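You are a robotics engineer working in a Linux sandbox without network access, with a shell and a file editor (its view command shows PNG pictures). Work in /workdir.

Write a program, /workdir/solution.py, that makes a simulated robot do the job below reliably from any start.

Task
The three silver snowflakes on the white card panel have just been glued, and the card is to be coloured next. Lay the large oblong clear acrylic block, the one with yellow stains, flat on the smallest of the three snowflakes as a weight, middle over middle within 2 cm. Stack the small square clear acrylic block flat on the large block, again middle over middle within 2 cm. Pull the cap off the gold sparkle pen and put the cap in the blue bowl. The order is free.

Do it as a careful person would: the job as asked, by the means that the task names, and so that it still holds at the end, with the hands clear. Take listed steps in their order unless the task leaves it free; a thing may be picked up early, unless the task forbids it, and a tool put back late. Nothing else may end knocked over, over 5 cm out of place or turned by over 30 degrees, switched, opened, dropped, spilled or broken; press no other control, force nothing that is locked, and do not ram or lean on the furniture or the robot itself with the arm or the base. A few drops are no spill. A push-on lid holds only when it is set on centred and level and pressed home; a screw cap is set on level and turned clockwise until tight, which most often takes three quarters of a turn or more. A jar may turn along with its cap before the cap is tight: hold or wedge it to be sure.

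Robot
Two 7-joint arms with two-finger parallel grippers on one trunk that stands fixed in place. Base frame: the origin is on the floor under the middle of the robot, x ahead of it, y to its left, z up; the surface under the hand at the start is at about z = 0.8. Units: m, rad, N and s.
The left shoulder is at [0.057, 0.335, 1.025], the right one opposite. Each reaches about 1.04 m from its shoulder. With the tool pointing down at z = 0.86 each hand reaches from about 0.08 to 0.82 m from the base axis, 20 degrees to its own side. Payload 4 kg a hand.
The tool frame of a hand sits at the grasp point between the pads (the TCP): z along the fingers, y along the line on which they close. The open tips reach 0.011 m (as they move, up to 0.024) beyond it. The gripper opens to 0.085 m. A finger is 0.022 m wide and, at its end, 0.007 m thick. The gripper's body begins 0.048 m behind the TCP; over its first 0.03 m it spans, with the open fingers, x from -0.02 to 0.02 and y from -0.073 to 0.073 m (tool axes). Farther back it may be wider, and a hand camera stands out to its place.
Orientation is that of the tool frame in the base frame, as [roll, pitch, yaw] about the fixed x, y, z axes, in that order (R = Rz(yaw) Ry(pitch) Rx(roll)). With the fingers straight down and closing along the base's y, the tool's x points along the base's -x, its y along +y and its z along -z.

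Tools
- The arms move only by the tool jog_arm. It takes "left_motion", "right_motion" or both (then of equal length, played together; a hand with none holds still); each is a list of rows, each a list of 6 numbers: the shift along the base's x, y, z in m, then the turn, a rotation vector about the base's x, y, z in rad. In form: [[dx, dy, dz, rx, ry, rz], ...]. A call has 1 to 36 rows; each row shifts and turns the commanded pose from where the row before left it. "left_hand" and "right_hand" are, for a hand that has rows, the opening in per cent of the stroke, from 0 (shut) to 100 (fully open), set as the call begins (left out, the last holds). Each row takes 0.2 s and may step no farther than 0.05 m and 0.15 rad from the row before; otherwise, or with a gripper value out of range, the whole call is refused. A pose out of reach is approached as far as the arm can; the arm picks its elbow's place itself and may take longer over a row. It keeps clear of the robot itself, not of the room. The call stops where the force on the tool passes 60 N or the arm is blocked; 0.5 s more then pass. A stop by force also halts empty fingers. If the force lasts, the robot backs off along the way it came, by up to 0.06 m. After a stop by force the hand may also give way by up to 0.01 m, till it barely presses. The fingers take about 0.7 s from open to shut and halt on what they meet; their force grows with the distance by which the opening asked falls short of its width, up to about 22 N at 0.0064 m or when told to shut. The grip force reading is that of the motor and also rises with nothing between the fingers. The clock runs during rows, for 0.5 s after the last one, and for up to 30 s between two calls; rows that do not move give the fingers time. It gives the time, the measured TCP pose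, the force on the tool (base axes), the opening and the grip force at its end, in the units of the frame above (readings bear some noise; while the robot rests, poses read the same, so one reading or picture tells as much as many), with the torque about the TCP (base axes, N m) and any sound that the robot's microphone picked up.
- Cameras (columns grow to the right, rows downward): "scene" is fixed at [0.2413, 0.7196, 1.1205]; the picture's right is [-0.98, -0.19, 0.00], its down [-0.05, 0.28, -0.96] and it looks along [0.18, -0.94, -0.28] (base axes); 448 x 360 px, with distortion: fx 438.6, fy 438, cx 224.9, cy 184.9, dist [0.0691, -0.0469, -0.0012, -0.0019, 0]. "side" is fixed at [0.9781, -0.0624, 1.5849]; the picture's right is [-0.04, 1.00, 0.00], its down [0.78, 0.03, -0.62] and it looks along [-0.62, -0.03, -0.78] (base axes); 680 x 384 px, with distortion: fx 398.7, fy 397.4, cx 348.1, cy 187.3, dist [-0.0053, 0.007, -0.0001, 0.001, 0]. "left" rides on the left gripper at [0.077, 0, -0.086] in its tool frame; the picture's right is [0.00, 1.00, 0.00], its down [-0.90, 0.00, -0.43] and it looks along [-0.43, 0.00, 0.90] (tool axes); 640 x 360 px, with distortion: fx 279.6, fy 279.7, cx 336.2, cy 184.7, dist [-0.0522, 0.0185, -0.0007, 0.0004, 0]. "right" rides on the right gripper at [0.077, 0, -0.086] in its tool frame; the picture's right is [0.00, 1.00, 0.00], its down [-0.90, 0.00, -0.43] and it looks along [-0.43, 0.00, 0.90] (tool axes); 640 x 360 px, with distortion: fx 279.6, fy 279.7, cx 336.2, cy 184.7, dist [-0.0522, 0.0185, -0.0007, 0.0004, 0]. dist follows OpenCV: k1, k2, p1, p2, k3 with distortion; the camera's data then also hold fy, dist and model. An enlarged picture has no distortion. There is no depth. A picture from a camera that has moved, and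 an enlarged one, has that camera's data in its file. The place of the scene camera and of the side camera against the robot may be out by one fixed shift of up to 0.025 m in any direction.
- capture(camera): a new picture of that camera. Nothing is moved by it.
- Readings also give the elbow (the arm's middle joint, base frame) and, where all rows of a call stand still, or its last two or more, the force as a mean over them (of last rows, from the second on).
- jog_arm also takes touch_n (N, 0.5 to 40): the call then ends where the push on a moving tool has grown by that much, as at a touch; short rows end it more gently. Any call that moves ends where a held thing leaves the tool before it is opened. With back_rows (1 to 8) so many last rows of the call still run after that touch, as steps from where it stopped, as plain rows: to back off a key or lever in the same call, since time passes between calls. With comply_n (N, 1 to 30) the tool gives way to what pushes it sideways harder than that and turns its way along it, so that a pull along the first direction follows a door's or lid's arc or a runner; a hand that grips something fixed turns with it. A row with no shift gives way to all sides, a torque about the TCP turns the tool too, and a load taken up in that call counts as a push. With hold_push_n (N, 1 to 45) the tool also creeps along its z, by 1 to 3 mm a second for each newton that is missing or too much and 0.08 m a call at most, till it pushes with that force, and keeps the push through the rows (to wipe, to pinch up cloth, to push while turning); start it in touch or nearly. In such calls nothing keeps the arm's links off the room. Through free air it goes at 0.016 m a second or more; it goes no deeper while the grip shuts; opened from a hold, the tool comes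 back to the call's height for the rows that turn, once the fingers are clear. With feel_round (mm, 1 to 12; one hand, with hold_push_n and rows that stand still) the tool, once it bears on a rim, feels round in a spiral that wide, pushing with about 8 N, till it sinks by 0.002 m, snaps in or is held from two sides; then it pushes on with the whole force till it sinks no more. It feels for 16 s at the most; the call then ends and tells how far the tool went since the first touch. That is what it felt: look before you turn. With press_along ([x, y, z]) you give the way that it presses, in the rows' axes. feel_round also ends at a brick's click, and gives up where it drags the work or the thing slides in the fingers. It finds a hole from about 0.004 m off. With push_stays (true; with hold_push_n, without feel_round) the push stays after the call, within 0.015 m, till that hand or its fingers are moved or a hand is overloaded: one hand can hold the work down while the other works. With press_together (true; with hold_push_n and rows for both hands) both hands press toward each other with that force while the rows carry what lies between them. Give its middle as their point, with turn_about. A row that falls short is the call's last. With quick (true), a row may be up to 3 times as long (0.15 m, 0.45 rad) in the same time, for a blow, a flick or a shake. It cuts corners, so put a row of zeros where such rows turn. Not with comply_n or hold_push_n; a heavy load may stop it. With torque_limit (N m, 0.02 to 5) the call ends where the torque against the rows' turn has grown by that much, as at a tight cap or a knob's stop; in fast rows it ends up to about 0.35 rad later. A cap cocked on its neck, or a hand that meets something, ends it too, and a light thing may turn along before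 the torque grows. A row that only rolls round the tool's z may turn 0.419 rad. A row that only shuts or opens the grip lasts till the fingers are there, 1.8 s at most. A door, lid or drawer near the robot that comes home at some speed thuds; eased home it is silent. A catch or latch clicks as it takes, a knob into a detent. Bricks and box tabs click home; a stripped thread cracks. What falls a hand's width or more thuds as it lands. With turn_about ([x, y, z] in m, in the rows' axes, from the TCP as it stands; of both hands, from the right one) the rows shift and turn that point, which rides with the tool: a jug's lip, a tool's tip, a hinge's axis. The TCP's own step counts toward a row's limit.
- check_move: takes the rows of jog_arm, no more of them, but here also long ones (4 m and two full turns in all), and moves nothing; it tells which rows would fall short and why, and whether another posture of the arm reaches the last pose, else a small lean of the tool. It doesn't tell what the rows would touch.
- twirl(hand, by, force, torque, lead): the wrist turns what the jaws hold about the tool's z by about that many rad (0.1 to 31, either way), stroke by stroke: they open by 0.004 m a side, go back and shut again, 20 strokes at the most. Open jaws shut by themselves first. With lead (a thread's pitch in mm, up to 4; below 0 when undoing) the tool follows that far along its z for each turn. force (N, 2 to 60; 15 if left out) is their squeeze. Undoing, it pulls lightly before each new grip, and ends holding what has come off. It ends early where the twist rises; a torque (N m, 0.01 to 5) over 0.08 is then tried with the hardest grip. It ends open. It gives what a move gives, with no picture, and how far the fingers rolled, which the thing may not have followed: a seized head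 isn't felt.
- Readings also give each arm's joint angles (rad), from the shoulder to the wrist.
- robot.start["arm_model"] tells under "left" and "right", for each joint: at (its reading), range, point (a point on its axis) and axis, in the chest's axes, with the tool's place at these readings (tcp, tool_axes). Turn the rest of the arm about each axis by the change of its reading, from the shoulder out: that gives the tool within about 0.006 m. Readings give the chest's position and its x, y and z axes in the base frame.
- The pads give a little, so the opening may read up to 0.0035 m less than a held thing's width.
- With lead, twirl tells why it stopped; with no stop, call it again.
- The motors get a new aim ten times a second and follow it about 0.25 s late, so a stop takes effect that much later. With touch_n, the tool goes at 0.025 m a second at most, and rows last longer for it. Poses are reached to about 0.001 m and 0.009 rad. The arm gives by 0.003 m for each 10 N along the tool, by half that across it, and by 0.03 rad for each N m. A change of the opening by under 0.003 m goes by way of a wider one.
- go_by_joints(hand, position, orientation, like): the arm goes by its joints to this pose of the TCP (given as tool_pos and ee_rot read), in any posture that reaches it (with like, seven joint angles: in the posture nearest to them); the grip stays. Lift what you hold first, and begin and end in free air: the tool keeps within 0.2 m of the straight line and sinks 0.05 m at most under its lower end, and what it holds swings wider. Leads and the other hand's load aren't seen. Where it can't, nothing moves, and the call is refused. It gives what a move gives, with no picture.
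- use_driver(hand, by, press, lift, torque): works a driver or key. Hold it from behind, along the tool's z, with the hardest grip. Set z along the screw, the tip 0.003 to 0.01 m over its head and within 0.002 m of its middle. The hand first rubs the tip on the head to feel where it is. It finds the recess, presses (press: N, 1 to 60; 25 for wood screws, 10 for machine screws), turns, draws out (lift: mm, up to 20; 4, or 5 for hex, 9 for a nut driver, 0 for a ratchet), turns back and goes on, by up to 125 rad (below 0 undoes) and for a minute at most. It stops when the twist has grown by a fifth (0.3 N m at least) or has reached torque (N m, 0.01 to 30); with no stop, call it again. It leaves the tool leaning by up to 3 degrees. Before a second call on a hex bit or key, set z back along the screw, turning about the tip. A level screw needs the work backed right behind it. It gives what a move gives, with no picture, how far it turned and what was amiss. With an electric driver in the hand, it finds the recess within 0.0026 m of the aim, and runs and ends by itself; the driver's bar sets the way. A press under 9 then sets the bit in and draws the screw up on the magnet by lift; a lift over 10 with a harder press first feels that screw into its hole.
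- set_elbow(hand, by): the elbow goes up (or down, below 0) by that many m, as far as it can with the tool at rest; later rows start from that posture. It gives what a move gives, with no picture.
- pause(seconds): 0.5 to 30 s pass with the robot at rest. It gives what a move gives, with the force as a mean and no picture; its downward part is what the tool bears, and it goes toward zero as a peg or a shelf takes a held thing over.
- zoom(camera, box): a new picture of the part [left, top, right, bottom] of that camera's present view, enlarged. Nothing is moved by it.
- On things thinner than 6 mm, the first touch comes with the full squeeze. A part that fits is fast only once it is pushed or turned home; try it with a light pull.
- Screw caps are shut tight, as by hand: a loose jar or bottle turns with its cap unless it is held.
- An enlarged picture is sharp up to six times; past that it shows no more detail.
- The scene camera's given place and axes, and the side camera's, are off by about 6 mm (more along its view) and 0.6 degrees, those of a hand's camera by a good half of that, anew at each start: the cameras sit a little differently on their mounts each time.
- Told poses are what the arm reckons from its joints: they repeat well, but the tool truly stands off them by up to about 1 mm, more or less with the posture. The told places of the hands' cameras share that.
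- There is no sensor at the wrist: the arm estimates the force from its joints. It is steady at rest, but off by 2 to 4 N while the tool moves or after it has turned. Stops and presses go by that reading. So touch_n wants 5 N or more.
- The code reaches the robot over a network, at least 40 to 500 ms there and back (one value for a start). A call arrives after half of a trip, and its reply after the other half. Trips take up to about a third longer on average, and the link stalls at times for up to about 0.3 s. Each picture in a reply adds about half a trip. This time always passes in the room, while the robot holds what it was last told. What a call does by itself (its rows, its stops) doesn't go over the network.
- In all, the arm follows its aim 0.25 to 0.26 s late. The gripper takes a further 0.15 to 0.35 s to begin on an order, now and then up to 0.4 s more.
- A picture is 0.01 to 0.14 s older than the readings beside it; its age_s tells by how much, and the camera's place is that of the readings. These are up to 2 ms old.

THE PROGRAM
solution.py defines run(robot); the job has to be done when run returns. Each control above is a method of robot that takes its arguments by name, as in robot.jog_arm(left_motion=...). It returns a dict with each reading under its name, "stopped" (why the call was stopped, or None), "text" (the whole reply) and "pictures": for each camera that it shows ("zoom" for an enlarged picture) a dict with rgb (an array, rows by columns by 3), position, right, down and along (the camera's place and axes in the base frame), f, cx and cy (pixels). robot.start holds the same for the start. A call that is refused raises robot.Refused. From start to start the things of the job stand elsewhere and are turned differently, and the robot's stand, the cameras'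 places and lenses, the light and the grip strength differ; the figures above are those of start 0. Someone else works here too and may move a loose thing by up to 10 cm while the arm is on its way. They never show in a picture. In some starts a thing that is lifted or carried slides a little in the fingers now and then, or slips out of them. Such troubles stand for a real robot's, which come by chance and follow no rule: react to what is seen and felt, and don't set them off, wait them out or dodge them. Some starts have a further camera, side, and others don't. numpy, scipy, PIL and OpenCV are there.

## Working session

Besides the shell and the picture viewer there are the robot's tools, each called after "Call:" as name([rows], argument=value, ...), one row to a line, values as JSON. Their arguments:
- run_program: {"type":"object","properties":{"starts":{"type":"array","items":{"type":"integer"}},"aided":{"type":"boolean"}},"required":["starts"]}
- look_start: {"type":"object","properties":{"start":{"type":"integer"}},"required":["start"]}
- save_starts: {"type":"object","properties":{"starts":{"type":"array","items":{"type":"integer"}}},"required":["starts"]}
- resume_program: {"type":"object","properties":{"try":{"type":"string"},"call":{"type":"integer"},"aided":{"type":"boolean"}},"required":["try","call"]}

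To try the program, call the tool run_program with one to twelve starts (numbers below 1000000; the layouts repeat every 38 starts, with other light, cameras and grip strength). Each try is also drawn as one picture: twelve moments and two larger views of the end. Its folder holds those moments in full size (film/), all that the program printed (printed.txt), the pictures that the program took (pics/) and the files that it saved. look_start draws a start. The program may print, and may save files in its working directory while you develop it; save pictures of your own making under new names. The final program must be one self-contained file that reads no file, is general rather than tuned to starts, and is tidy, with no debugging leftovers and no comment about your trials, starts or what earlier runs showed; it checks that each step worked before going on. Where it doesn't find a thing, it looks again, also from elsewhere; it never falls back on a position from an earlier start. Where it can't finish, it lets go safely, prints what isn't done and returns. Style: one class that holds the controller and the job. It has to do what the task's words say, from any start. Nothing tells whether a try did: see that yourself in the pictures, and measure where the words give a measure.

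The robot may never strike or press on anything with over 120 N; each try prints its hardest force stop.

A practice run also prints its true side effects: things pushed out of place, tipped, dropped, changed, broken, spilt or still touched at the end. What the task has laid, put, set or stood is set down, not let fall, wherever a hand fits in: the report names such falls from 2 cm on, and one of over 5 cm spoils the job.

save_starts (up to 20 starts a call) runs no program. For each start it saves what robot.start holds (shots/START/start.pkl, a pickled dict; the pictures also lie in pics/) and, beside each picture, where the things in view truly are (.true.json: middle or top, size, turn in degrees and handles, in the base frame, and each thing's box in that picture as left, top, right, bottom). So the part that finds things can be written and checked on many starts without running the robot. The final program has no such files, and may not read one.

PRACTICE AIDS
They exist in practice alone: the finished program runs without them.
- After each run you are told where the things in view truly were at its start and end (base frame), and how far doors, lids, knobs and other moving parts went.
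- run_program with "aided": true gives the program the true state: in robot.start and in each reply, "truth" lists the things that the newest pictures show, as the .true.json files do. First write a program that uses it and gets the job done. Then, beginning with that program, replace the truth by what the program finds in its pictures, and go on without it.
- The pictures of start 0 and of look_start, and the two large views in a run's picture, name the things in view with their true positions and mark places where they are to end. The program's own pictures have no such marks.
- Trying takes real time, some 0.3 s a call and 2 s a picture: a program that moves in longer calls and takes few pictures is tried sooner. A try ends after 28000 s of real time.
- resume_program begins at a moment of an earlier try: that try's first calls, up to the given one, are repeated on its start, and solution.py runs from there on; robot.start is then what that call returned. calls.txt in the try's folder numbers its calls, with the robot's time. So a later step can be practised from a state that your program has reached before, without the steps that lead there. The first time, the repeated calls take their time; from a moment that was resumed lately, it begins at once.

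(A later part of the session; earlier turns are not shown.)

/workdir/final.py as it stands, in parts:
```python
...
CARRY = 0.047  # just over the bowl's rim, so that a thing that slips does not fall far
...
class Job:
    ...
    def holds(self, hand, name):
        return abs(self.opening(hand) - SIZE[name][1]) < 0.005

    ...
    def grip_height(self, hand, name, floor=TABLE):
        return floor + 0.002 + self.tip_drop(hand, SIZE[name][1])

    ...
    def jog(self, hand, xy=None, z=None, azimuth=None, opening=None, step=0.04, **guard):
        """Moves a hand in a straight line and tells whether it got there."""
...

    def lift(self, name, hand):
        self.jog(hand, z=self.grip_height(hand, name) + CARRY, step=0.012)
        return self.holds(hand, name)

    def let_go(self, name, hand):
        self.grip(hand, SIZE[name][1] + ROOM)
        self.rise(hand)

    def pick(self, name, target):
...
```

View /workdir/runs/018_start127/film.png

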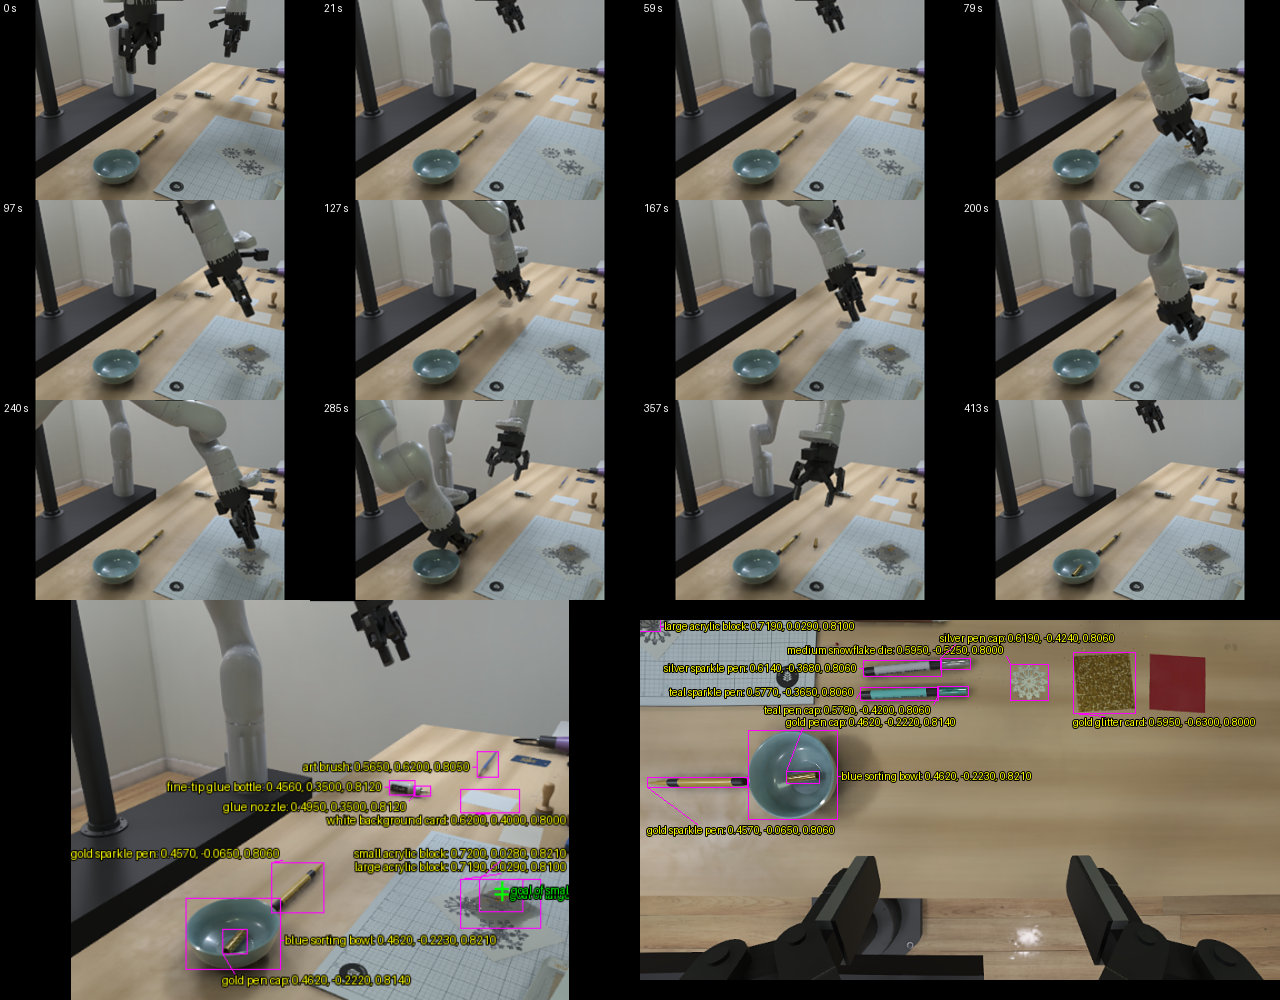

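```bash
cd /workdir && python3 - <<'E'
s=open('final.py').read()
a='''    def lift(self, name, hand):
        self.jog(hand, z=self.grip_height(hand, name) + CARRY, step=0.012)
        return self.holds(hand, name)
'''
b='''    def lift(self, name, hand):
        """Takes a held thing to the carrying height and tells whether it is still in the fingers."""
        self.jog(hand, z=self.grip_height(hand, name) + CARRY, step=0.012)
        held = self.holds(hand, name)
        if not held:
            print(f"The {name}{' block' * (name != 'cap')} slipped out of the {hand} hand; looking for it.")
        return held
'''
b=b.replace('''f"The {name}{' block' * (name != 'cap')} slipped out of the {hand} hand; looking for it."''','''f"Slipped out of the {hand} hand: {name}"''')
assert a in s
open('final.py','w').write(s.replace(a,b))
E
cp final.py final_v5.py; cp final.py solution.py; python3 -c "import solution"
```

```text
(no output)
```

Call:
run_program(starts=[381,384,385,388,389,390,391,392,394,395])

```text
start 381: the program ran to its end; ended at 279 s after 119 calls; force stops 0; side effects: none; picture: runs/019_start381/film.png
truly, at the start (base frame, m): large acrylic block middle [0.397, 0.134, 0.806], turned -90.0 degrees; small silver snowflake middle [0.669, -0.017, 0.804], turned -67.0 degrees; small acrylic block middle [0.284, 0.199, 0.805], turned 66.0 degrees; gold sparkle pen middle [0.406, -0.116, 0.806], turned -90.0 degrees; blue sorting bowl middle [0.312, -0.191, 0.821], turned -59.0 degrees; red stopper pin middle [0.598, -0.295, 0.802], turned -165.0 degrees; glue nozzle middle [0.445, 0.3, 0.812], turned -90.0 degrees; gold pen cap middle [0.406, -0.06, 0.806], turned -90.0 degrees; fine-tip glue bottle middle [0.405, 0.3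, 0.812], turned -90.0 degrees; medium silver snowflake middle [0.627, -0.047, 0.804], turned -88.0 degrees; teal sparkle pen middle [0.527, -0.414, 0.806], turned 92.0 degrees; large silver snowflake middle [0.684, -0.084, 0.804], turned -33.0 degrees; white background card middle [0.57, 0.35, 0.8], turned -94.0 degrees; silver sparkle pen middle [0.564, -0.418, 0.806], turned 95.0 degrees; white card panel middle [0.668, -0.055, 0.804], turned -129.0 degrees; grid paper pad middle [0.674, -0.061, 0.802], turned -90.0 degrees
truly, at the end (base frame, m): large acrylic block middle [0.669, -0.018, 0.81], turned -105.0 degrees; small silver snowflake middle [0.669, -0.017, 0.804], turned -67.0 degrees; small acrylic block middle [0.668, -0.016, 0.821], turned 66.0 degrees; gold sparkle pen middle [0.406, -0.115, 0.806], turned -91.0 degrees; blue sorting bowl middle [0.31, -0.191, 0.821], turned -59.0 degrees; fine-tip glue bottle middle [0.405, 0.3, 0.812], turned -90.0 degrees; teal pen cap middle [0.529, -0.47, 0.806], turned 92.0 degrees; glue nozzle middle [0.445, 0.3, 0.812], turned -90.0 degrees; teal sparkle pen middle [0.527, -0.414, 0.806], turned 92.0 degrees; art brush middle [0.515, 0.57, 0.805], turned -88.0 degrees; silver sparkle pen middle [0.564, -0.418, 0.806], turned 95.0 degrees; silver pen cap middle [0.569, -0.474, 0.806], turned 95.0 degrees; medium snowflake die middle [0.545, -0.575, 0.8], turned -90.0 degrees; white background card middle [0.57, 0.35, 0.8], turned -94.0 degrees; wax picker middle [0.635, -0.397, 0.804], turned -3.0 degrees; gold pen cap middle [0.311, -0.189, 0.813], turned -83.0 degrees
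truly, parts that move: die press crank turns from 0 (shut) to 1440 (open) degrees: 0 at the start, 0 to 0 on the way, 0 at the end
Done.

start 384: the program ran to its end; ended at 323 s after 131 calls; force stops 0; side effects: none; picture: runs/019_start384/film.png
truly, at the start (base frame, m): large acrylic block middle [0.377, -0.19, 0.806], turned -90.0 degrees; small silver snowflake middle [0.769, -0.067, 0.804], turned -67.0 degrees; small acrylic block middle [0.402, 0.179, 0.805], turned 142.0 degrees; gold sparkle pen middle [0.506, -0.166, 0.806], turned -90.0 degrees; blue sorting bowl middle [0.48, -0.46, 0.821], turned 49.0 degrees; glue nozzle middle [0.545, 0.25, 0.812], turned -90.0 degrees; fine-tip glue bottle middle [0.506, 0.25, 0.812], turned -90.0 degrees; white background card middle [0.67, 0.3, 0.8], turned -94.0 degrees; cream note card middle [0.755, 0.175, 0.8], turned -87.0 degrees; gold pen cap middle [0.506, -0.11, 0.806], turned -90.0 degrees; ink blending tool middle [0.775, 0.285, 0.832], turned -90.0 degrees; teal sparkle pen middle [0.627, -0.465, 0.806], turned 92.0 degrees; silver sparkle pen middle [0.664, -0.468, 0.806], turned 95.0 degrees; medium silver snowflake middle [0.727, -0.098, 0.804], turned -88.0 degrees; blue ink pad lid middle [0.855, 0.175, 0.812], turned -95.0 degrees; noel stamp middle [0.835, 0.27, 0.813], turned -100.0 degrees
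truly, at the end (base frame, m): large acrylic block middle [0.77, -0.067, 0.81], turned -31.0 degrees; small silver snowflake middle [0.769, -0.067, 0.804], turned -67.0 degrees; small acrylic block middle [0.766, -0.067, 0.821], turned 156.0 degrees; gold sparkle pen middle [0.505, -0.166, 0.806], turned -90.0 degrees; blue sorting bowl middle [0.48, -0.46, 0.821], turned 49.0 degrees; gold pen cap middle [0.482, -0.457, 0.813], turned -160.0 degrees; fine-tip glue bottle middle [0.506, 0.25, 0.812], turned -90.0 degrees; art brush middle [0.615, 0.52, 0.805], turned -88.0 degrees; teal sparkle pen middle [0.627, -0.465, 0.806], turned 92.0 degrees; glue nozzle middle [0.545, 0.25, 0.812], turned -90.0 degrees; teal pen cap middle [0.629, -0.52, 0.806], turned 92.0 degrees; silver sparkle pen middle [0.664, -0.468, 0.806], turned 95.0 degrees; silver pen cap middle [0.669, -0.524, 0.806], turned 95.0 degrees; medium snowflake die middle [0.645, -0.625, 0.8], turned -90.0 degrees; white background card middle [0.67, 0.3, 0.8], turned -94.0 degrees; red stopper pin middle [0.698, -0.345, 0.802], turned -165.0 degrees
Done.

start 385: the program ran to its end; ended at 293 s after 120 calls; force stops 0; side effects: none; picture: runs/019_start385/film.png
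truly, at the start (base frame, m): large acrylic block middle [0.404, -0.145, 0.806], turned -90.0 degrees; small silver snowflake middle [0.769, -0.067, 0.804], turned -67.0 degrees; small acrylic block middle [0.416, 0.127, 0.805], turned 111.0 degrees; gold sparkle pen middle [0.506, -0.166, 0.806], turned -90.0 degrees; blue sorting bowl middle [0.54, -0.471, 0.821], turned 106.0 degrees; glue nozzle middle [0.545, 0.25, 0.812], turned -90.0 degrees; fine-tip glue bottle middle [0.506, 0.25, 0.812], turned -90.0 degrees; gold pen cap middle [0.506, -0.11, 0.806], turned -90.0 degrees; cream note card middle [0.755, 0.175, 0.8], turned -87.0 degrees; white background card middle [0.67, 0.3, 0.8], turned -94.0 degrees; teal sparkle pen middle [0.627, -0.465, 0.806], turned 92.0 degrees; medium silver snowflake middle [0.727, -0.098, 0.804], turned -88.0 degrees; silver sparkle pen middle [0.664, -0.468, 0.806], turned 95.0 degrees; ink blending tool middle [0.775, 0.285, 0.832], turned -90.0 degrees; teal pen cap middle [0.629, -0.52, 0.806], turned 92.0 degrees; white card panel middle [0.768, -0.105, 0.804], turned -129.0 degrees
truly, at the end (base frame, m): large acrylic block middle [0.772, -0.068, 0.81], turned -30.0 degrees; small silver snowflake middle [0.769, -0.067, 0.804], turned -67.0 degrees; small acrylic block middle [0.774, -0.067, 0.821], turned 96.0 degrees; gold sparkle pen middle [0.506, -0.165, 0.806], turned -89.0 degrees; blue sorting bowl middle [0.54, -0.471, 0.821], turned 106.0 degrees; gold pen cap middle [0.542, -0.469, 0.813], turned 169.0 degrees; fine-tip glue bottle middle [0.506, 0.25, 0.812], turned -90.0 degrees; art brush middle [0.615, 0.52, 0.805], turned -88.0 degrees; teal sparkle pen middle [0.627, -0.465, 0.806], turned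 92.0 degrees; glue nozzle middle [0.545, 0.25, 0.812], turned -90.0 degrees; teal pen cap middle [0.629, -0.52, 0.806], turned 92.0 degrees; silver sparkle pen middle [0.664, -0.468, 0.806], turned 95.0 degrees; silver pen cap middle [0.669, -0.524, 0.806], turned 95.0 degrees; medium snowflake die middle [0.645, -0.625, 0.8], turned -90.0 degrees; white background card middle [0.67, 0.3, 0.8], turned -94.0 degrees; red stopper pin middle [0.698, -0.345, 0.802], turned -165.0 degrees
truly, parts that move: die press crank turns from 0 (shut) to 1440 (open) degrees: 0 at the start, 0 to 0 on the way, 0 at the end
Done.

start 388: the program ran to its end; ended at 305 s after 119 calls; force stops 0; side effects: none; picture: runs/019_start388/film.png
truly, at the start (base frame, m): large acrylic block middle [0.335, 0.113, 0.806], turned -90.0 degrees; small silver snowflake middle [0.669, -0.017, 0.804], turned -67.0 degrees; small acrylic block middle [0.468, 0.193, 0.805], turned -114.0 degrees; gold sparkle pen middle [0.406, -0.116, 0.806], turned -90.0 degrees; blue sorting bowl middle [0.412, -0.33, 0.821], turned 66.0 degrees; gold pen cap middle [0.406, -0.06, 0.806], turned -90.0 degrees; fine-tip glue bottle middle [0.406, 0.3, 0.812], turned -90.0 degrees; glue nozzle middle [0.445, 0.3, 0.812], turned -90.0 degrees; medium silver snowflake middle [0.627, -0.048, 0.804], turned -88.0 degrees; white background card middle [0.57, 0.35, 0.8], turned -94.0 degrees; white card panel middle [0.668, -0.055, 0.804], turned -129.0 degrees; grid paper pad middle [0.674, -0.061, 0.802], turned -90.0 degrees; large silver snowflake middle [0.684, -0.084, 0.804], turned -33.0 degrees; cream note card middle [0.655, 0.225, 0.8], turned -87.0 degrees; ink blending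 tool middle [0.675, 0.335, 0.832], turned -90.0 degrees; teal sparkle pen middle [0.527, -0.415, 0.806], turned 92.0 degrees
truly, at the end (base frame, m): large acrylic block middle [0.67, -0.019, 0.81], turned -88.0 degrees; small silver snowflake middle [0.669, -0.017, 0.804], turned -67.0 degrees; small acrylic block middle [0.671, -0.014, 0.821], turned -114.0 degrees; gold sparkle pen middle [0.407, -0.116, 0.806], turned -90.0 degrees; blue sorting bowl middle [0.412, -0.33, 0.821], turned 66.0 degrees; gold pen cap middle [0.414, -0.331, 0.813], turned -19.0 degrees; fine-tip glue bottle middle [0.406, 0.3, 0.812], turned -90.0 degrees; glue nozzle middle [0.445, 0.3, 0.812], turned -90.0 degrees; teal pen cap middle [0.529, -0.47, 0.806], turned 92.0 degrees; teal sparkle pen middle [0.527, -0.415, 0.806], turned 92.0 degrees; silver sparkle pen middle [0.564, -0.418, 0.806], turned 95.0 degrees; silver pen cap middle [0.569, -0.474, 0.806], turned 95.0 degrees; medium snowflake die middle [0.545, -0.575, 0.8], turned -90.0 degrees; white background card middle [0.57, 0.35, 0.8], turned -94.0 degrees; wax picker middle [0.635, -0.397, 0.804], turned -3.0 degrees; red stopper pin middle [0.598, -0.295, 0.802], turned -165.0 degrees
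Done.

start 389: the program ran to its end; ended at 300 s after 119 calls; force stops 0; side effects: none; picture: runs/019_start389/film.png
truly, at the start (base frame, m): large acrylic block middle [0.408, 0.165, 0.806], turned -90.0 degrees; small silver snowflake middle [0.669, -0.017, 0.804], turned -67.0 degrees; small acrylic block middle [0.308, 0.177, 0.805], turned -157.0 degrees; gold sparkle pen middle [0.406, -0.116, 0.806], turned -90.0 degrees; blue sorting bowl middle [0.339, -0.588, 0.821], turned -107.0 degrees; glue nozzle middle [0.445, 0.3, 0.812], turned -90.0 degrees; fine-tip glue bottle middle [0.405, 0.3, 0.812], turned -90.0 degrees; white background card middle [0.57, 0.35, 0.8], turned -94.0 degrees; gold pen cap middle [0.406, -0.06, 0.806], turned -90.0 degrees; ink blending tool middle [0.675, 0.335, 0.832], turned -90.0 degrees; cream note card middle [0.655, 0.225, 0.8], turned -87.0 degrees; art brush middle [0.515, 0.57, 0.805], turned -88.0 degrees; medium silver snowflake middle [0.627, -0.047, 0.804], turned -88.0 degrees; noel stamp middle [0.735, 0.32, 0.813], turned -100.0 degrees; white card panel middle [0.668, -0.055, 0.804], turned -129.0 degrees; blue ink pad lid middle [0.755, 0.225, 0.812], turned -95.0 degrees
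truly, at the end (base frame, m): large acrylic block middle [0.67, -0.018, 0.81], turned -118.0 degrees; small silver snowflake middle [0.669, -0.017, 0.804], turned -67.0 degrees; small acrylic block middle [0.669, -0.015, 0.821], turned 174.0 degrees; gold sparkle pen middle [0.407, -0.116, 0.806], turned -91.0 degrees; blue sorting bowl middle [0.339, -0.588, 0.821], turned -107.0 degrees; gold pen cap middle [0.338, -0.593, 0.813], turned -107.0 degrees; fine-tip glue bottle middle [0.405, 0.3, 0.812], turned -90.0 degrees; teal pen cap middle [0.529, -0.47, 0.806], turned 92.0 degrees; glue nozzle middle [0.445, 0.3, 0.812], turned -90.0 degrees; teal sparkle pen middle [0.527, -0.414, 0.806], turned 92.0 degrees; art brush middle [0.515, 0.57, 0.805], turned -88.0 degrees; silver sparkle pen middle [0.564, -0.418, 0.806], turned 95.0 degrees; silver pen cap middle [0.569, -0.474, 0.806], turned 95.0 degrees; medium snowflake die middle [0.545, -0.575, 0.8], turned -90.0 degrees; white background card middle [0.57, 0.35, 0.8], turned -94.0 degrees; wax picker middle [0.635, -0.397, 0.804], turned -3.0 degrees
truly, parts that move: die press crank turns from 0 (shut) to 1440 (open) degrees: 0 at the start, 0 to 0 on the way, 0 at the end
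Done.

start 390: the program ran to its end; ended at 264 s after 121 calls; force stops 0; side effects: none; picture: runs/019_start390/film.png
truly, at the start (base frame, m): large acrylic block middle [0.361, -0.143, 0.806], turned -90.0 degrees; small silver snowflake middle [0.719, -0.017, 0.804], turned -67.0 degrees; small acrylic block middle [0.366, 0.218, 0.805], turned -5.0 degrees; gold sparkle pen middle [0.456, -0.116, 0.806], turned -90.0 degrees; blue sorting bowl middle [0.42, -0.559, 0.821], turned -139.0 degrees; gold pen cap middle [0.456, -0.06, 0.806], turned -90.0 degrees; teal sparkle pen middle [0.577, -0.414, 0.806], turned 92.0 degrees; silver sparkle pen middle [0.614, -0.418, 0.806], turned 95.0 degrees; wax picker middle [0.685, -0.397, 0.804], turned -3.0 degrees; teal pen cap middle [0.579, -0.47, 0.806], turned 92.0 degrees; fine-tip glue bottle middle [0.455, 0.3, 0.812], turned -90.0 degrees; medium silver snowflake middle [0.677, -0.047, 0.804], turned -88.0 degrees; glue nozzle middle [0.495, 0.3, 0.812], turned -90.0 degrees; silver pen cap middle [0.619, -0.474, 0.806], turned 95.0 degrees; large silver snowflake middle [0.734, -0.084, 0.804], turned -33.0 degrees; white card panel middle [0.718, -0.055, 0.804], turned -129.0 degrees
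truly, at the end (base frame, m): large acrylic block middle [0.721, -0.016, 0.811], turned -60.0 degrees; small silver snowflake middle [0.719, -0.017, 0.804], turned -67.0 degrees; small acrylic block middle [0.723, -0.017, 0.822], turned -20.0 degrees; gold sparkle pen middle [0.457, -0.116, 0.806], turned -90.0 degrees; blue sorting bowl middle [0.42, -0.559, 0.821], turned -139.0 degrees; gold pen cap middle [0.421, -0.559, 0.813], turned -137.0 degrees; fine-tip glue bottle middle [0.455, 0.3, 0.812], turned -90.0 degrees; glue nozzle middle [0.495, 0.3, 0.812], turned -90.0 degrees; teal pen cap middle [0.579, -0.47, 0.806], turned 92.0 degrees; teal sparkle pen middle [0.577, -0.414, 0.806], turned 92.0 degrees; art brush middle [0.565, 0.57, 0.805], turned -88.0 degrees; silver sparkle pen middle [0.614, -0.418, 0.806], turned 95.0 degrees; silver pen cap middle [0.619, -0.474, 0.806], turned 95.0 degrees; medium snowflake die middle [0.595, -0.575, 0.8], turned -90.0 degrees; white background card middle [0.62, 0.35, 0.8], turned -94.0 degrees; red stopper pin middle [0.648, -0.295, 0.802], turned -165.0 degrees
Done.

start 391: the program ran to its end; ended at 311 s after 132 calls; force stops 0; side effects: none; picture: runs/019_start391/film.png
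truly, at the start (base frame, m): large acrylic block middle [0.422, 0.188, 0.806], turned -90.0 degrees; small silver snowflake middle [0.669, -0.017, 0.804], turned -67.0 degrees; small acrylic block middle [0.377, 0.089, 0.805], turned 6.0 degrees; gold sparkle pen middle [0.406, -0.116, 0.806], turned -90.0 degrees; blue sorting bowl middle [0.429, -0.508, 0.821], turned 155.0 degrees; glue nozzle middle [0.445, 0.3, 0.812], turned -90.0 degrees; fine-tip glue bottle middle [0.405, 0.3, 0.812], turned -90.0 degrees; white background card middle [0.57, 0.35, 0.8], turned -94.0 degrees; cream note card middle [0.655, 0.225, 0.8], turned -87.0 degrees; gold pen cap middle [0.406, -0.06, 0.806], turned -90.0 degrees; ink blending tool middle [0.675, 0.335, 0.832], turned -90.0 degrees; noel stamp middle [0.735, 0.32, 0.813], turned -100.0 degrees; blue ink pad lid middle [0.755, 0.225, 0.812], turned -95.0 degrees; medium silver snowflake middle [0.627, -0.047, 0.804], turned -88.0 degrees; blue ink pad middle [0.755, 0.225, 0.807], turned -95.0 degrees; white card panel middle [0.668, -0.055, 0.804], turned -129.0 degrees
truly, at the end (base frame, m): large acrylic block middle [0.671, -0.017, 0.81], turned -90.0 degrees; small silver snowflake middle [0.669, -0.017, 0.804], turned -67.0 degrees; small acrylic block middle [0.671, -0.018, 0.821], turned 6.0 degrees; gold sparkle pen middle [0.407, -0.115, 0.806], turned -90.0 degrees; blue sorting bowl middle [0.429, -0.508, 0.821], turned 155.0 degrees; gold pen cap middle [0.431, -0.509, 0.813], turned -161.0 degrees; fine-tip glue bottle middle [0.405, 0.3, 0.812], turned -90.0 degrees; glue nozzle middle [0.445, 0.3, 0.812], turned -90.0 degrees; teal pen cap middle [0.529, -0.47, 0.806], turned 92.0 degrees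; teal sparkle pen middle [0.527, -0.414, 0.806], turned 92.0 degrees; art brush middle [0.515, 0.57, 0.805], turned -88.0 degrees; silver sparkle pen middle [0.564, -0.418, 0.806], turned 95.0 degrees; silver pen cap middle [0.569, -0.474, 0.806], turned 95.0 degrees; medium snowflake die middle [0.545, -0.575, 0.8], turned -90.0 degrees; white background card middle [0.57, 0.35, 0.8], turned -94.0 degrees; wax picker middle [0.635, -0.397, 0.804], turned -3.0 degrees
truly, parts that move: die press crank turns from 0 (shut) to 1440 (open) degrees: 0 at the start, 0 to 0 on the way, 0 at the end
Done.

start 392: the program ran to its end; ended at 414 s after 152 calls; force stops 0; side effects: none; picture: runs/019_start392/film.png
truly, at the start (base frame, m): large acrylic block middle [0.337, -0.003, 0.806], turned -90.0 degrees; small silver snowflake middle [0.669, -0.017, 0.804], turned -67.0 degrees; small acrylic block middle [0.459, -0.134, 0.805], turned -97.0 degrees; gold sparkle pen middle [0.406, -0.116, 0.806], turned -90.0 degrees; blue sorting bowl middle [0.379, -0.445, 0.821], turned 37.0 degrees; red stopper pin middle [0.598, -0.295, 0.802], turned -165.0 degrees; teal sparkle pen middle [0.527, -0.415, 0.806], turned 92.0 degrees; silver sparkle pen middle [0.564, -0.418, 0.806], turned 95.0 degrees; wax picker middle [0.635, -0.397, 0.804], turned -3.0 degrees; teal pen cap middle [0.529, -0.47, 0.806], turned 92.0 degrees; silver pen cap middle [0.569, -0.474, 0.806], turned 95.0 degrees; gold pen cap middle [0.406, -0.06, 0.806], turned -90.0 degrees; aqua snowflake middle [0.781, -0.228, 0.817], turned -77.0 degrees; large silver snowflake middle [0.684, -0.084, 0.804], turned -33.0 degrees; glue nozzle middle [0.445, 0.3, 0.812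], turned -90.0 degrees; scratched cutting plate middle [0.8, -0.208, 0.814], turned -96.0 degrees
truly, at the end (base frame, m): large acrylic block middle [0.672, -0.015, 0.81], turned -90.0 degrees; small silver snowflake middle [0.669, -0.017, 0.804], turned -67.0 degrees; small acrylic block middle [0.669, -0.017, 0.821], turned -84.0 degrees; gold sparkle pen middle [0.407, -0.115, 0.806], turned -90.0 degrees; blue sorting bowl middle [0.379, -0.445, 0.821], turned 37.0 degrees; gold pen cap middle [0.38, -0.445, 0.813], turned -40.0 degrees; fine-tip glue bottle middle [0.406, 0.3, 0.812], turned -90.0 degrees; teal pen cap middle [0.529, -0.47, 0.806], turned 92.0 degrees; teal sparkle pen middle [0.527, -0.415, 0.806], turned 92.0 degrees; art brush middle [0.515, 0.57, 0.805], turned -88.0 degrees; silver sparkle pen middle [0.564, -0.418, 0.806], turned 95.0 degrees; silver pen cap middle [0.569, -0.474, 0.806], turned 95.0 degrees; medium snowflake die middle [0.545, -0.575, 0.8], turned -90.0 degrees; white background card middle [0.57, 0.35, 0.8], turned -94.0 degrees; wax picker middle [0.635, -0.397, 0.804], turned -3.0 degrees; red stopper pin middle [0.598, -0.295, 0.802], turned -165.0 degrees
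Slipped out of the left hand: small
Slipped out of the left hand: small
Done.

start 394: the program ran to its end; ended at 316 s after 121 calls; force stops 0; side effects: none; picture: runs/019_start394/film.png
truly, at the start (base frame, m): large acrylic block middle [0.341, -0.144, 0.806], turned -90.0 degrees; small silver snowflake middle [0.669, 0.033, 0.804], turned -67.0 degrees; small acrylic block middle [0.373, 0.085, 0.805], turned -61.0 degrees; gold sparkle pen middle [0.406, -0.066, 0.806], turned -90.0 degrees; blue sorting bowl middle [0.388, -0.508, 0.821], turned 120.0 degrees; teal sparkle pen middle [0.527, -0.365, 0.806], turned 92.0 degrees; silver sparkle pen middle [0.564, -0.368, 0.806], turned 95.0 degrees; teal pen cap middle [0.529, -0.42, 0.806], turned 92.0 degrees; wax picker middle [0.635, -0.347, 0.804], turned -3.0 degrees; silver pen cap middle [0.569, -0.424, 0.806], turned 95.0 degrees; glue nozzle middle [0.445, 0.35, 0.812], turned -90.0 degrees; fine-tip glue bottle middle [0.406, 0.35, 0.812], turned -90.0 degrees; cream note card middle [0.655, 0.275, 0.8], turned -87.0 degrees; gold pen cap middle [0.406, -0.01, 0.806], turned -90.0 degrees; white background card middle [0.57, 0.4, 0.8], turned -94.0 degrees; ink blending tool middle [0.675, 0.385, 0.832], turned -90.0 degrees
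truly, at the end (base frame, m): large acrylic block middle [0.671, 0.033, 0.81], turned -89.0 degrees; small silver snowflake middle [0.669, 0.033, 0.804], turned -67.0 degrees; small acrylic block middle [0.673, 0.032, 0.821], turned -91.0 degrees; gold sparkle pen middle [0.407, -0.065, 0.806], turned -89.0 degrees; blue sorting bowl middle [0.388, -0.508, 0.821], turned 120.0 degrees; gold pen cap middle [0.387, -0.51, 0.813], turned -169.0 degrees; fine-tip glue bottle middle [0.406, 0.35, 0.812], turned -90.0 degrees; glue nozzle middle [0.445, 0.35, 0.812], turned -90.0 degrees; teal pen cap middle [0.529, -0.42, 0.806], turned 92.0 degrees; teal sparkle pen middle [0.527, -0.365, 0.806], turned 92.0 degrees; medium snowflake die middle [0.545, -0.525, 0.8], turned -90.0 degrees; silver pen cap middle [0.569, -0.424, 0.806], turned 95.0 degrees; white background card middle [0.57, 0.4, 0.8], turned -94.0 degrees; silver sparkle pen middle [0.564, -0.368, 0.806], turned 95.0 degrees; art brush middle [0.515, 0.62, 0.805], turned -88.0 degrees; die press crank middle [0.647, -0.645, 0.926], turned to 0.0 degrees (shut 0.0, open 1440.0)
truly, parts that move: die press crank turns from 0 (shut) to 1440 (open) degrees: 0 at the start, 0 to 0 on the way, 0 at the end
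Done.

start 395: the program ran to its end; ended at 321 s after 150 calls; force stops 0; side effects: none; picture: runs/019_start395/film.png
truly, at the start (base frame, m): large acrylic block middle [0.366, 0.132, 0.806], turned -90.0 degrees; small silver snowflake middle [0.669, 0.033, 0.804], turned -67.0 degrees; small acrylic block middle [0.447, 0.126, 0.805], turned -169.0 degrees; gold sparkle pen middle [0.406, -0.066, 0.806], turned -90.0 degrees; blue sorting bowl middle [0.308, -0.263, 0.821], turned -41.0 degrees; glue nozzle middle [0.445, 0.35, 0.812], turned -90.0 degrees; medium silver snowflake middle [0.627, 0.002, 0.804], turned -88.0 degrees; fine-tip glue bottle middle [0.406, 0.35, 0.812], turned -90.0 degrees; gold pen cap middle [0.406, -0.01, 0.806], turned -90.0 degrees; large silver snowflake middle [0.684, -0.034, 0.804], turned -33.0 degrees; white card panel middle [0.668, -0.005, 0.804], turned -129.0 degrees; grid paper pad middle [0.674, -0.011, 0.802], turned -90.0 degrees; white background card middle [0.57, 0.4, 0.8], turned -94.0 degrees; teal sparkle pen middle [0.527, -0.365, 0.806], turned 92.0 degrees; silver sparkle pen middle [0.564, -0.368, 0.806], turned 95.0 degrees; cream note card middle [0.655, 0.275, 0.8], turned -87.0 degrees
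truly, at the end (base frame, m): large acrylic block middle [0.669, 0.031, 0.81], turned -105.0 degrees; small silver snowflake middle [0.669, 0.033, 0.804], turned -67.0 degrees; small acrylic block middle [0.666, 0.032, 0.821], turned -172.0 degrees; gold sparkle pen middle [0.407, -0.066, 0.806], turned -90.0 degrees; blue sorting bowl middle [0.308, -0.263, 0.821], turned -41.0 degrees; teal pen cap middle [0.529, -0.42, 0.806], turned 92.0 degrees; teal sparkle pen middle [0.527, -0.365, 0.806], turned 92.0 degrees; medium snowflake die middle [0.545, -0.525, 0.8], turned -90.0 degrees; silver pen cap middle [0.569, -0.424, 0.806], turned 95.0 degrees; gold pen cap middle [0.31, -0.262, 0.813], turned -44.0 degrees; silver sparkle pen middle [0.564, -0.368, 0.806], turned 95.0 degrees; gold glitter card middle [0.545, -0.63, 0.8], turned -86.0 degrees; die press crank middle [0.647, -0.645, 0.926], turned to 0.0 degrees (shut 0.0, open 1440.0); wax picker middle [0.635, -0.347, 0.804], turned -3.0 degrees; red stopper pin middle [0.598, -0.245, 0.802], turned -165.0 degrees; cream note card middle [0.655, 0.275, 0.8], turned -87.0 degrees
truly, parts that move: die press crank turns from 0 (shut) to 1440 (open) degrees: 0 at the start, 0 to 0 on the way, 0 at the end
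Slipped out of the left hand: cap
Done.
```

```bash
cd /workdir; grep -l "truth blue sorting" runs/*/log.txt; grep -h "truth blue sorting" runs/*/log.txt | head; sed -n '/GOLD 0\.[3-9]/,/GOLD 0\.[01]/p' runs/009_start1/log.txt | cut -c1-190; ls runs/019_start381/pics | tr '\n' ' '
```

```text
GOLD 0.54
  62 t166.7 jog right [0.4072, -0.167, 0.8944] F [-2.2, -0.3, -1.4] w 0.0451 0.1 q [-0.1, 0.4, -0.1, 2.1, -0.8, 0.8, 2.2]  
  63 t169.1 jog right [0.4055, -0.1657, 0.8577] F [0.4, 0.9, 0.4] w 0.0451 0.0 q [-0.1, 0.5, -0.1, 2.2, -0.9, 0.7, 2.4]  
FIND pen v19 r0.03 score 0.82 [ 0.4062 -0.1313] 90 err [0.2 1.7] 0.2s
  65 t171.6 jog right [0.4057, -0.1658, 0.858] F [0.2, 0.4, 0.2] w 0.0273 0.0 q [-0.1, 0.5, -0.1, 2.2, -0.9, 0.7, 2.4]  
  66 t173.8 jog right [0.4056, -0.1653, 0.8287] F [0.8, 0.7, 1.7] w 0.0273 0.0 q [-0.1, 0.6, -0.1, 2.2, -1.0, 0.6, 2.4]  
  67 t175.7 jog right [0.4056, -0.1653, 0.8287] F [0.4, -0.1, -0.3] w 0.0111 42.8 q [-0.1, 0.6, -0.1, 2.2, -1.0, 0.6, 2.4]  
  68 t179.8 go_ left [0.4037, 0.1007, 0.9496] F [1.3, 0.8, 0.6] w 0.0853 0.0 q [0.2, 0.3, 0.0, 2.0, -0.8, 0.9, 1.9]  
  69 t181.6 jog left [0.4039, 0.0109, 0.8894] F [1.1, 1.6, 0.1] w 0.0267 0.1 q [0.3, 0.5, -0.1, 2.0, -1.0, 0.6, 1.9]  
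  70 t182.6 jog left [0.4045, -0.0497, 0.8579] F [2.0, 1.2, 1.4] w 0.0267 0.0 q [0.4, 0.6, -0.1, 2.0, -1.0, 0.5, 1.9]  
  71 t184.9 jog left [0.4056, -0.0498, 0.8295] F [-0.1, -0.5, 0.0] w 0.0267 0.0 q [0.4, 0.6, -0.2, 2.0, -1.1, 0.4, 2.0]  
  72 t186.9 jog left [0.4056, -0.0498, 0.8298] F [0.4, -0.2, 0.4] w 0.0111 43.0 q [0.4, 0.6, -0.2, 2.0, -1.1, 0.4, 2.0]  
      truth gold pen cap [0.406, -0.06, 0.806] -8.0 -> [0.403, 0.001, 0.806] -76.0 90
  73 t190.8 jog left [0.4031, 0.0117, 0.8299] F [-0.5, -1.5, -0.8] w 0.0111 42.8 q [0.2, 0.6, -0.2, 2.1, -1.1, 0.4, 2.2]  {'heard': 'pop'}
  74 t192.6 jog left [0.4031, 0.0116, 0.8299] F [-0.5, -1.0, -1.1] w 0.0267 0.1 q [0.2, 0.6, -0.2, 2.1, -1.1, 0.4, 2.2]  
  75 t194.1 jog left [0.4038, 0.0119, 0.8681] F [-0.2, -0.8, -0.9] w 0.0267 0.1 q [0.3, 0.5, -0.2, 2.1, -1.0, 0.5, 2.0]  
  76 t196.0 jog left [0.403, 0.1001, 0.9507] F [0.7, -0.5, -1.8] w 0.0853 0.0 q [0.1, 0.3, -0.0, 2.0, -0.8, 0.8, 1.9]  
  77 t200.2 go_ left [0.3799, 0.4501, 1.06] F [-0.6, -1.0, -1.6] w 0.0853 0.1 q [-0.6, -0.2, 0.0, 2.1, -0.4, 0.9, 0.8]  
  78 t202.0 jog right [0.4056, -0.1653, 0.8287] F [0.4, 0.0, -1.1] w 0.0273 0.1 q [-0.1, 0.6, -0.1, 2.2, -1.0, 0.6, 2.4]  
  79 t203.8 jog right [0.4057, -0.1657, 0.8903] F [1.0, 0.4, -1.1] w 0.0273 0.1 q [-0.1, 0.4, -0.1, 2.1, -0.8, 0.8, 2.2]  
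  80 t205.3 jog right [0.4055, -0.1661, 0.9497] F [0.3, 0.2, -0.3] w 0.0848 0.1 q [-0.1, 0.3, -0.0, 2.1, -0.7, 0.9, 2.1]  
  81 t206.2 go_ right [0.4067, -0.1699, 0.9504] F [0.6, -0.5, 0.0] w 0.0848 0.1 q [-0.0, 0.3, 0.0, 2.0, -0.7, 1.0, 2.1]  
FIND pen v20 r0.13 score 0.82 [ 0.4057 -0.1293] 90 err [-0.3  2.7] 0.3s
GOLD 0.03
000_left.json 000_left.png 000_right.json 000_right.png 000_scene.json 000_scene.png 000_side.json 000_side.png 005_left.json 005_left.png 007_left.json 007_left.png 012_right.json 012_right.png 014_right.json 014_right.png 017_right.json 017_right.png 020_right.json 020_right.png 023_right.json 023_right.png 028_right.json 028_right.png 034_right.json 034_right.png 046_right.json 046_right.png 048_right.json 048_right.png 050_right.json 050_right.png 053_right.json 053_right.png 057_right.json 057_right.png 064_right.json 064_right.png 074_right.json 074_right.png 076_right.json 076_right.png 077_zoom.json 077_zoom.png 080_right.json 080_right.png 083_right.json 083_right.png 104_right.json 104_right.png 108_left.json 108_left.png 110_left.json 110_left.png 115_left.json 115_left.png 124_left.json 124_left.png 133_left.json 133_left.png 135_left.json 135_left.png 137_left.json 137_left.png 139_left.json 139_left.png 142_left.json 142_left.png 144_left.json 144_left.png 145_zoom.json 145_zoom.png 
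```

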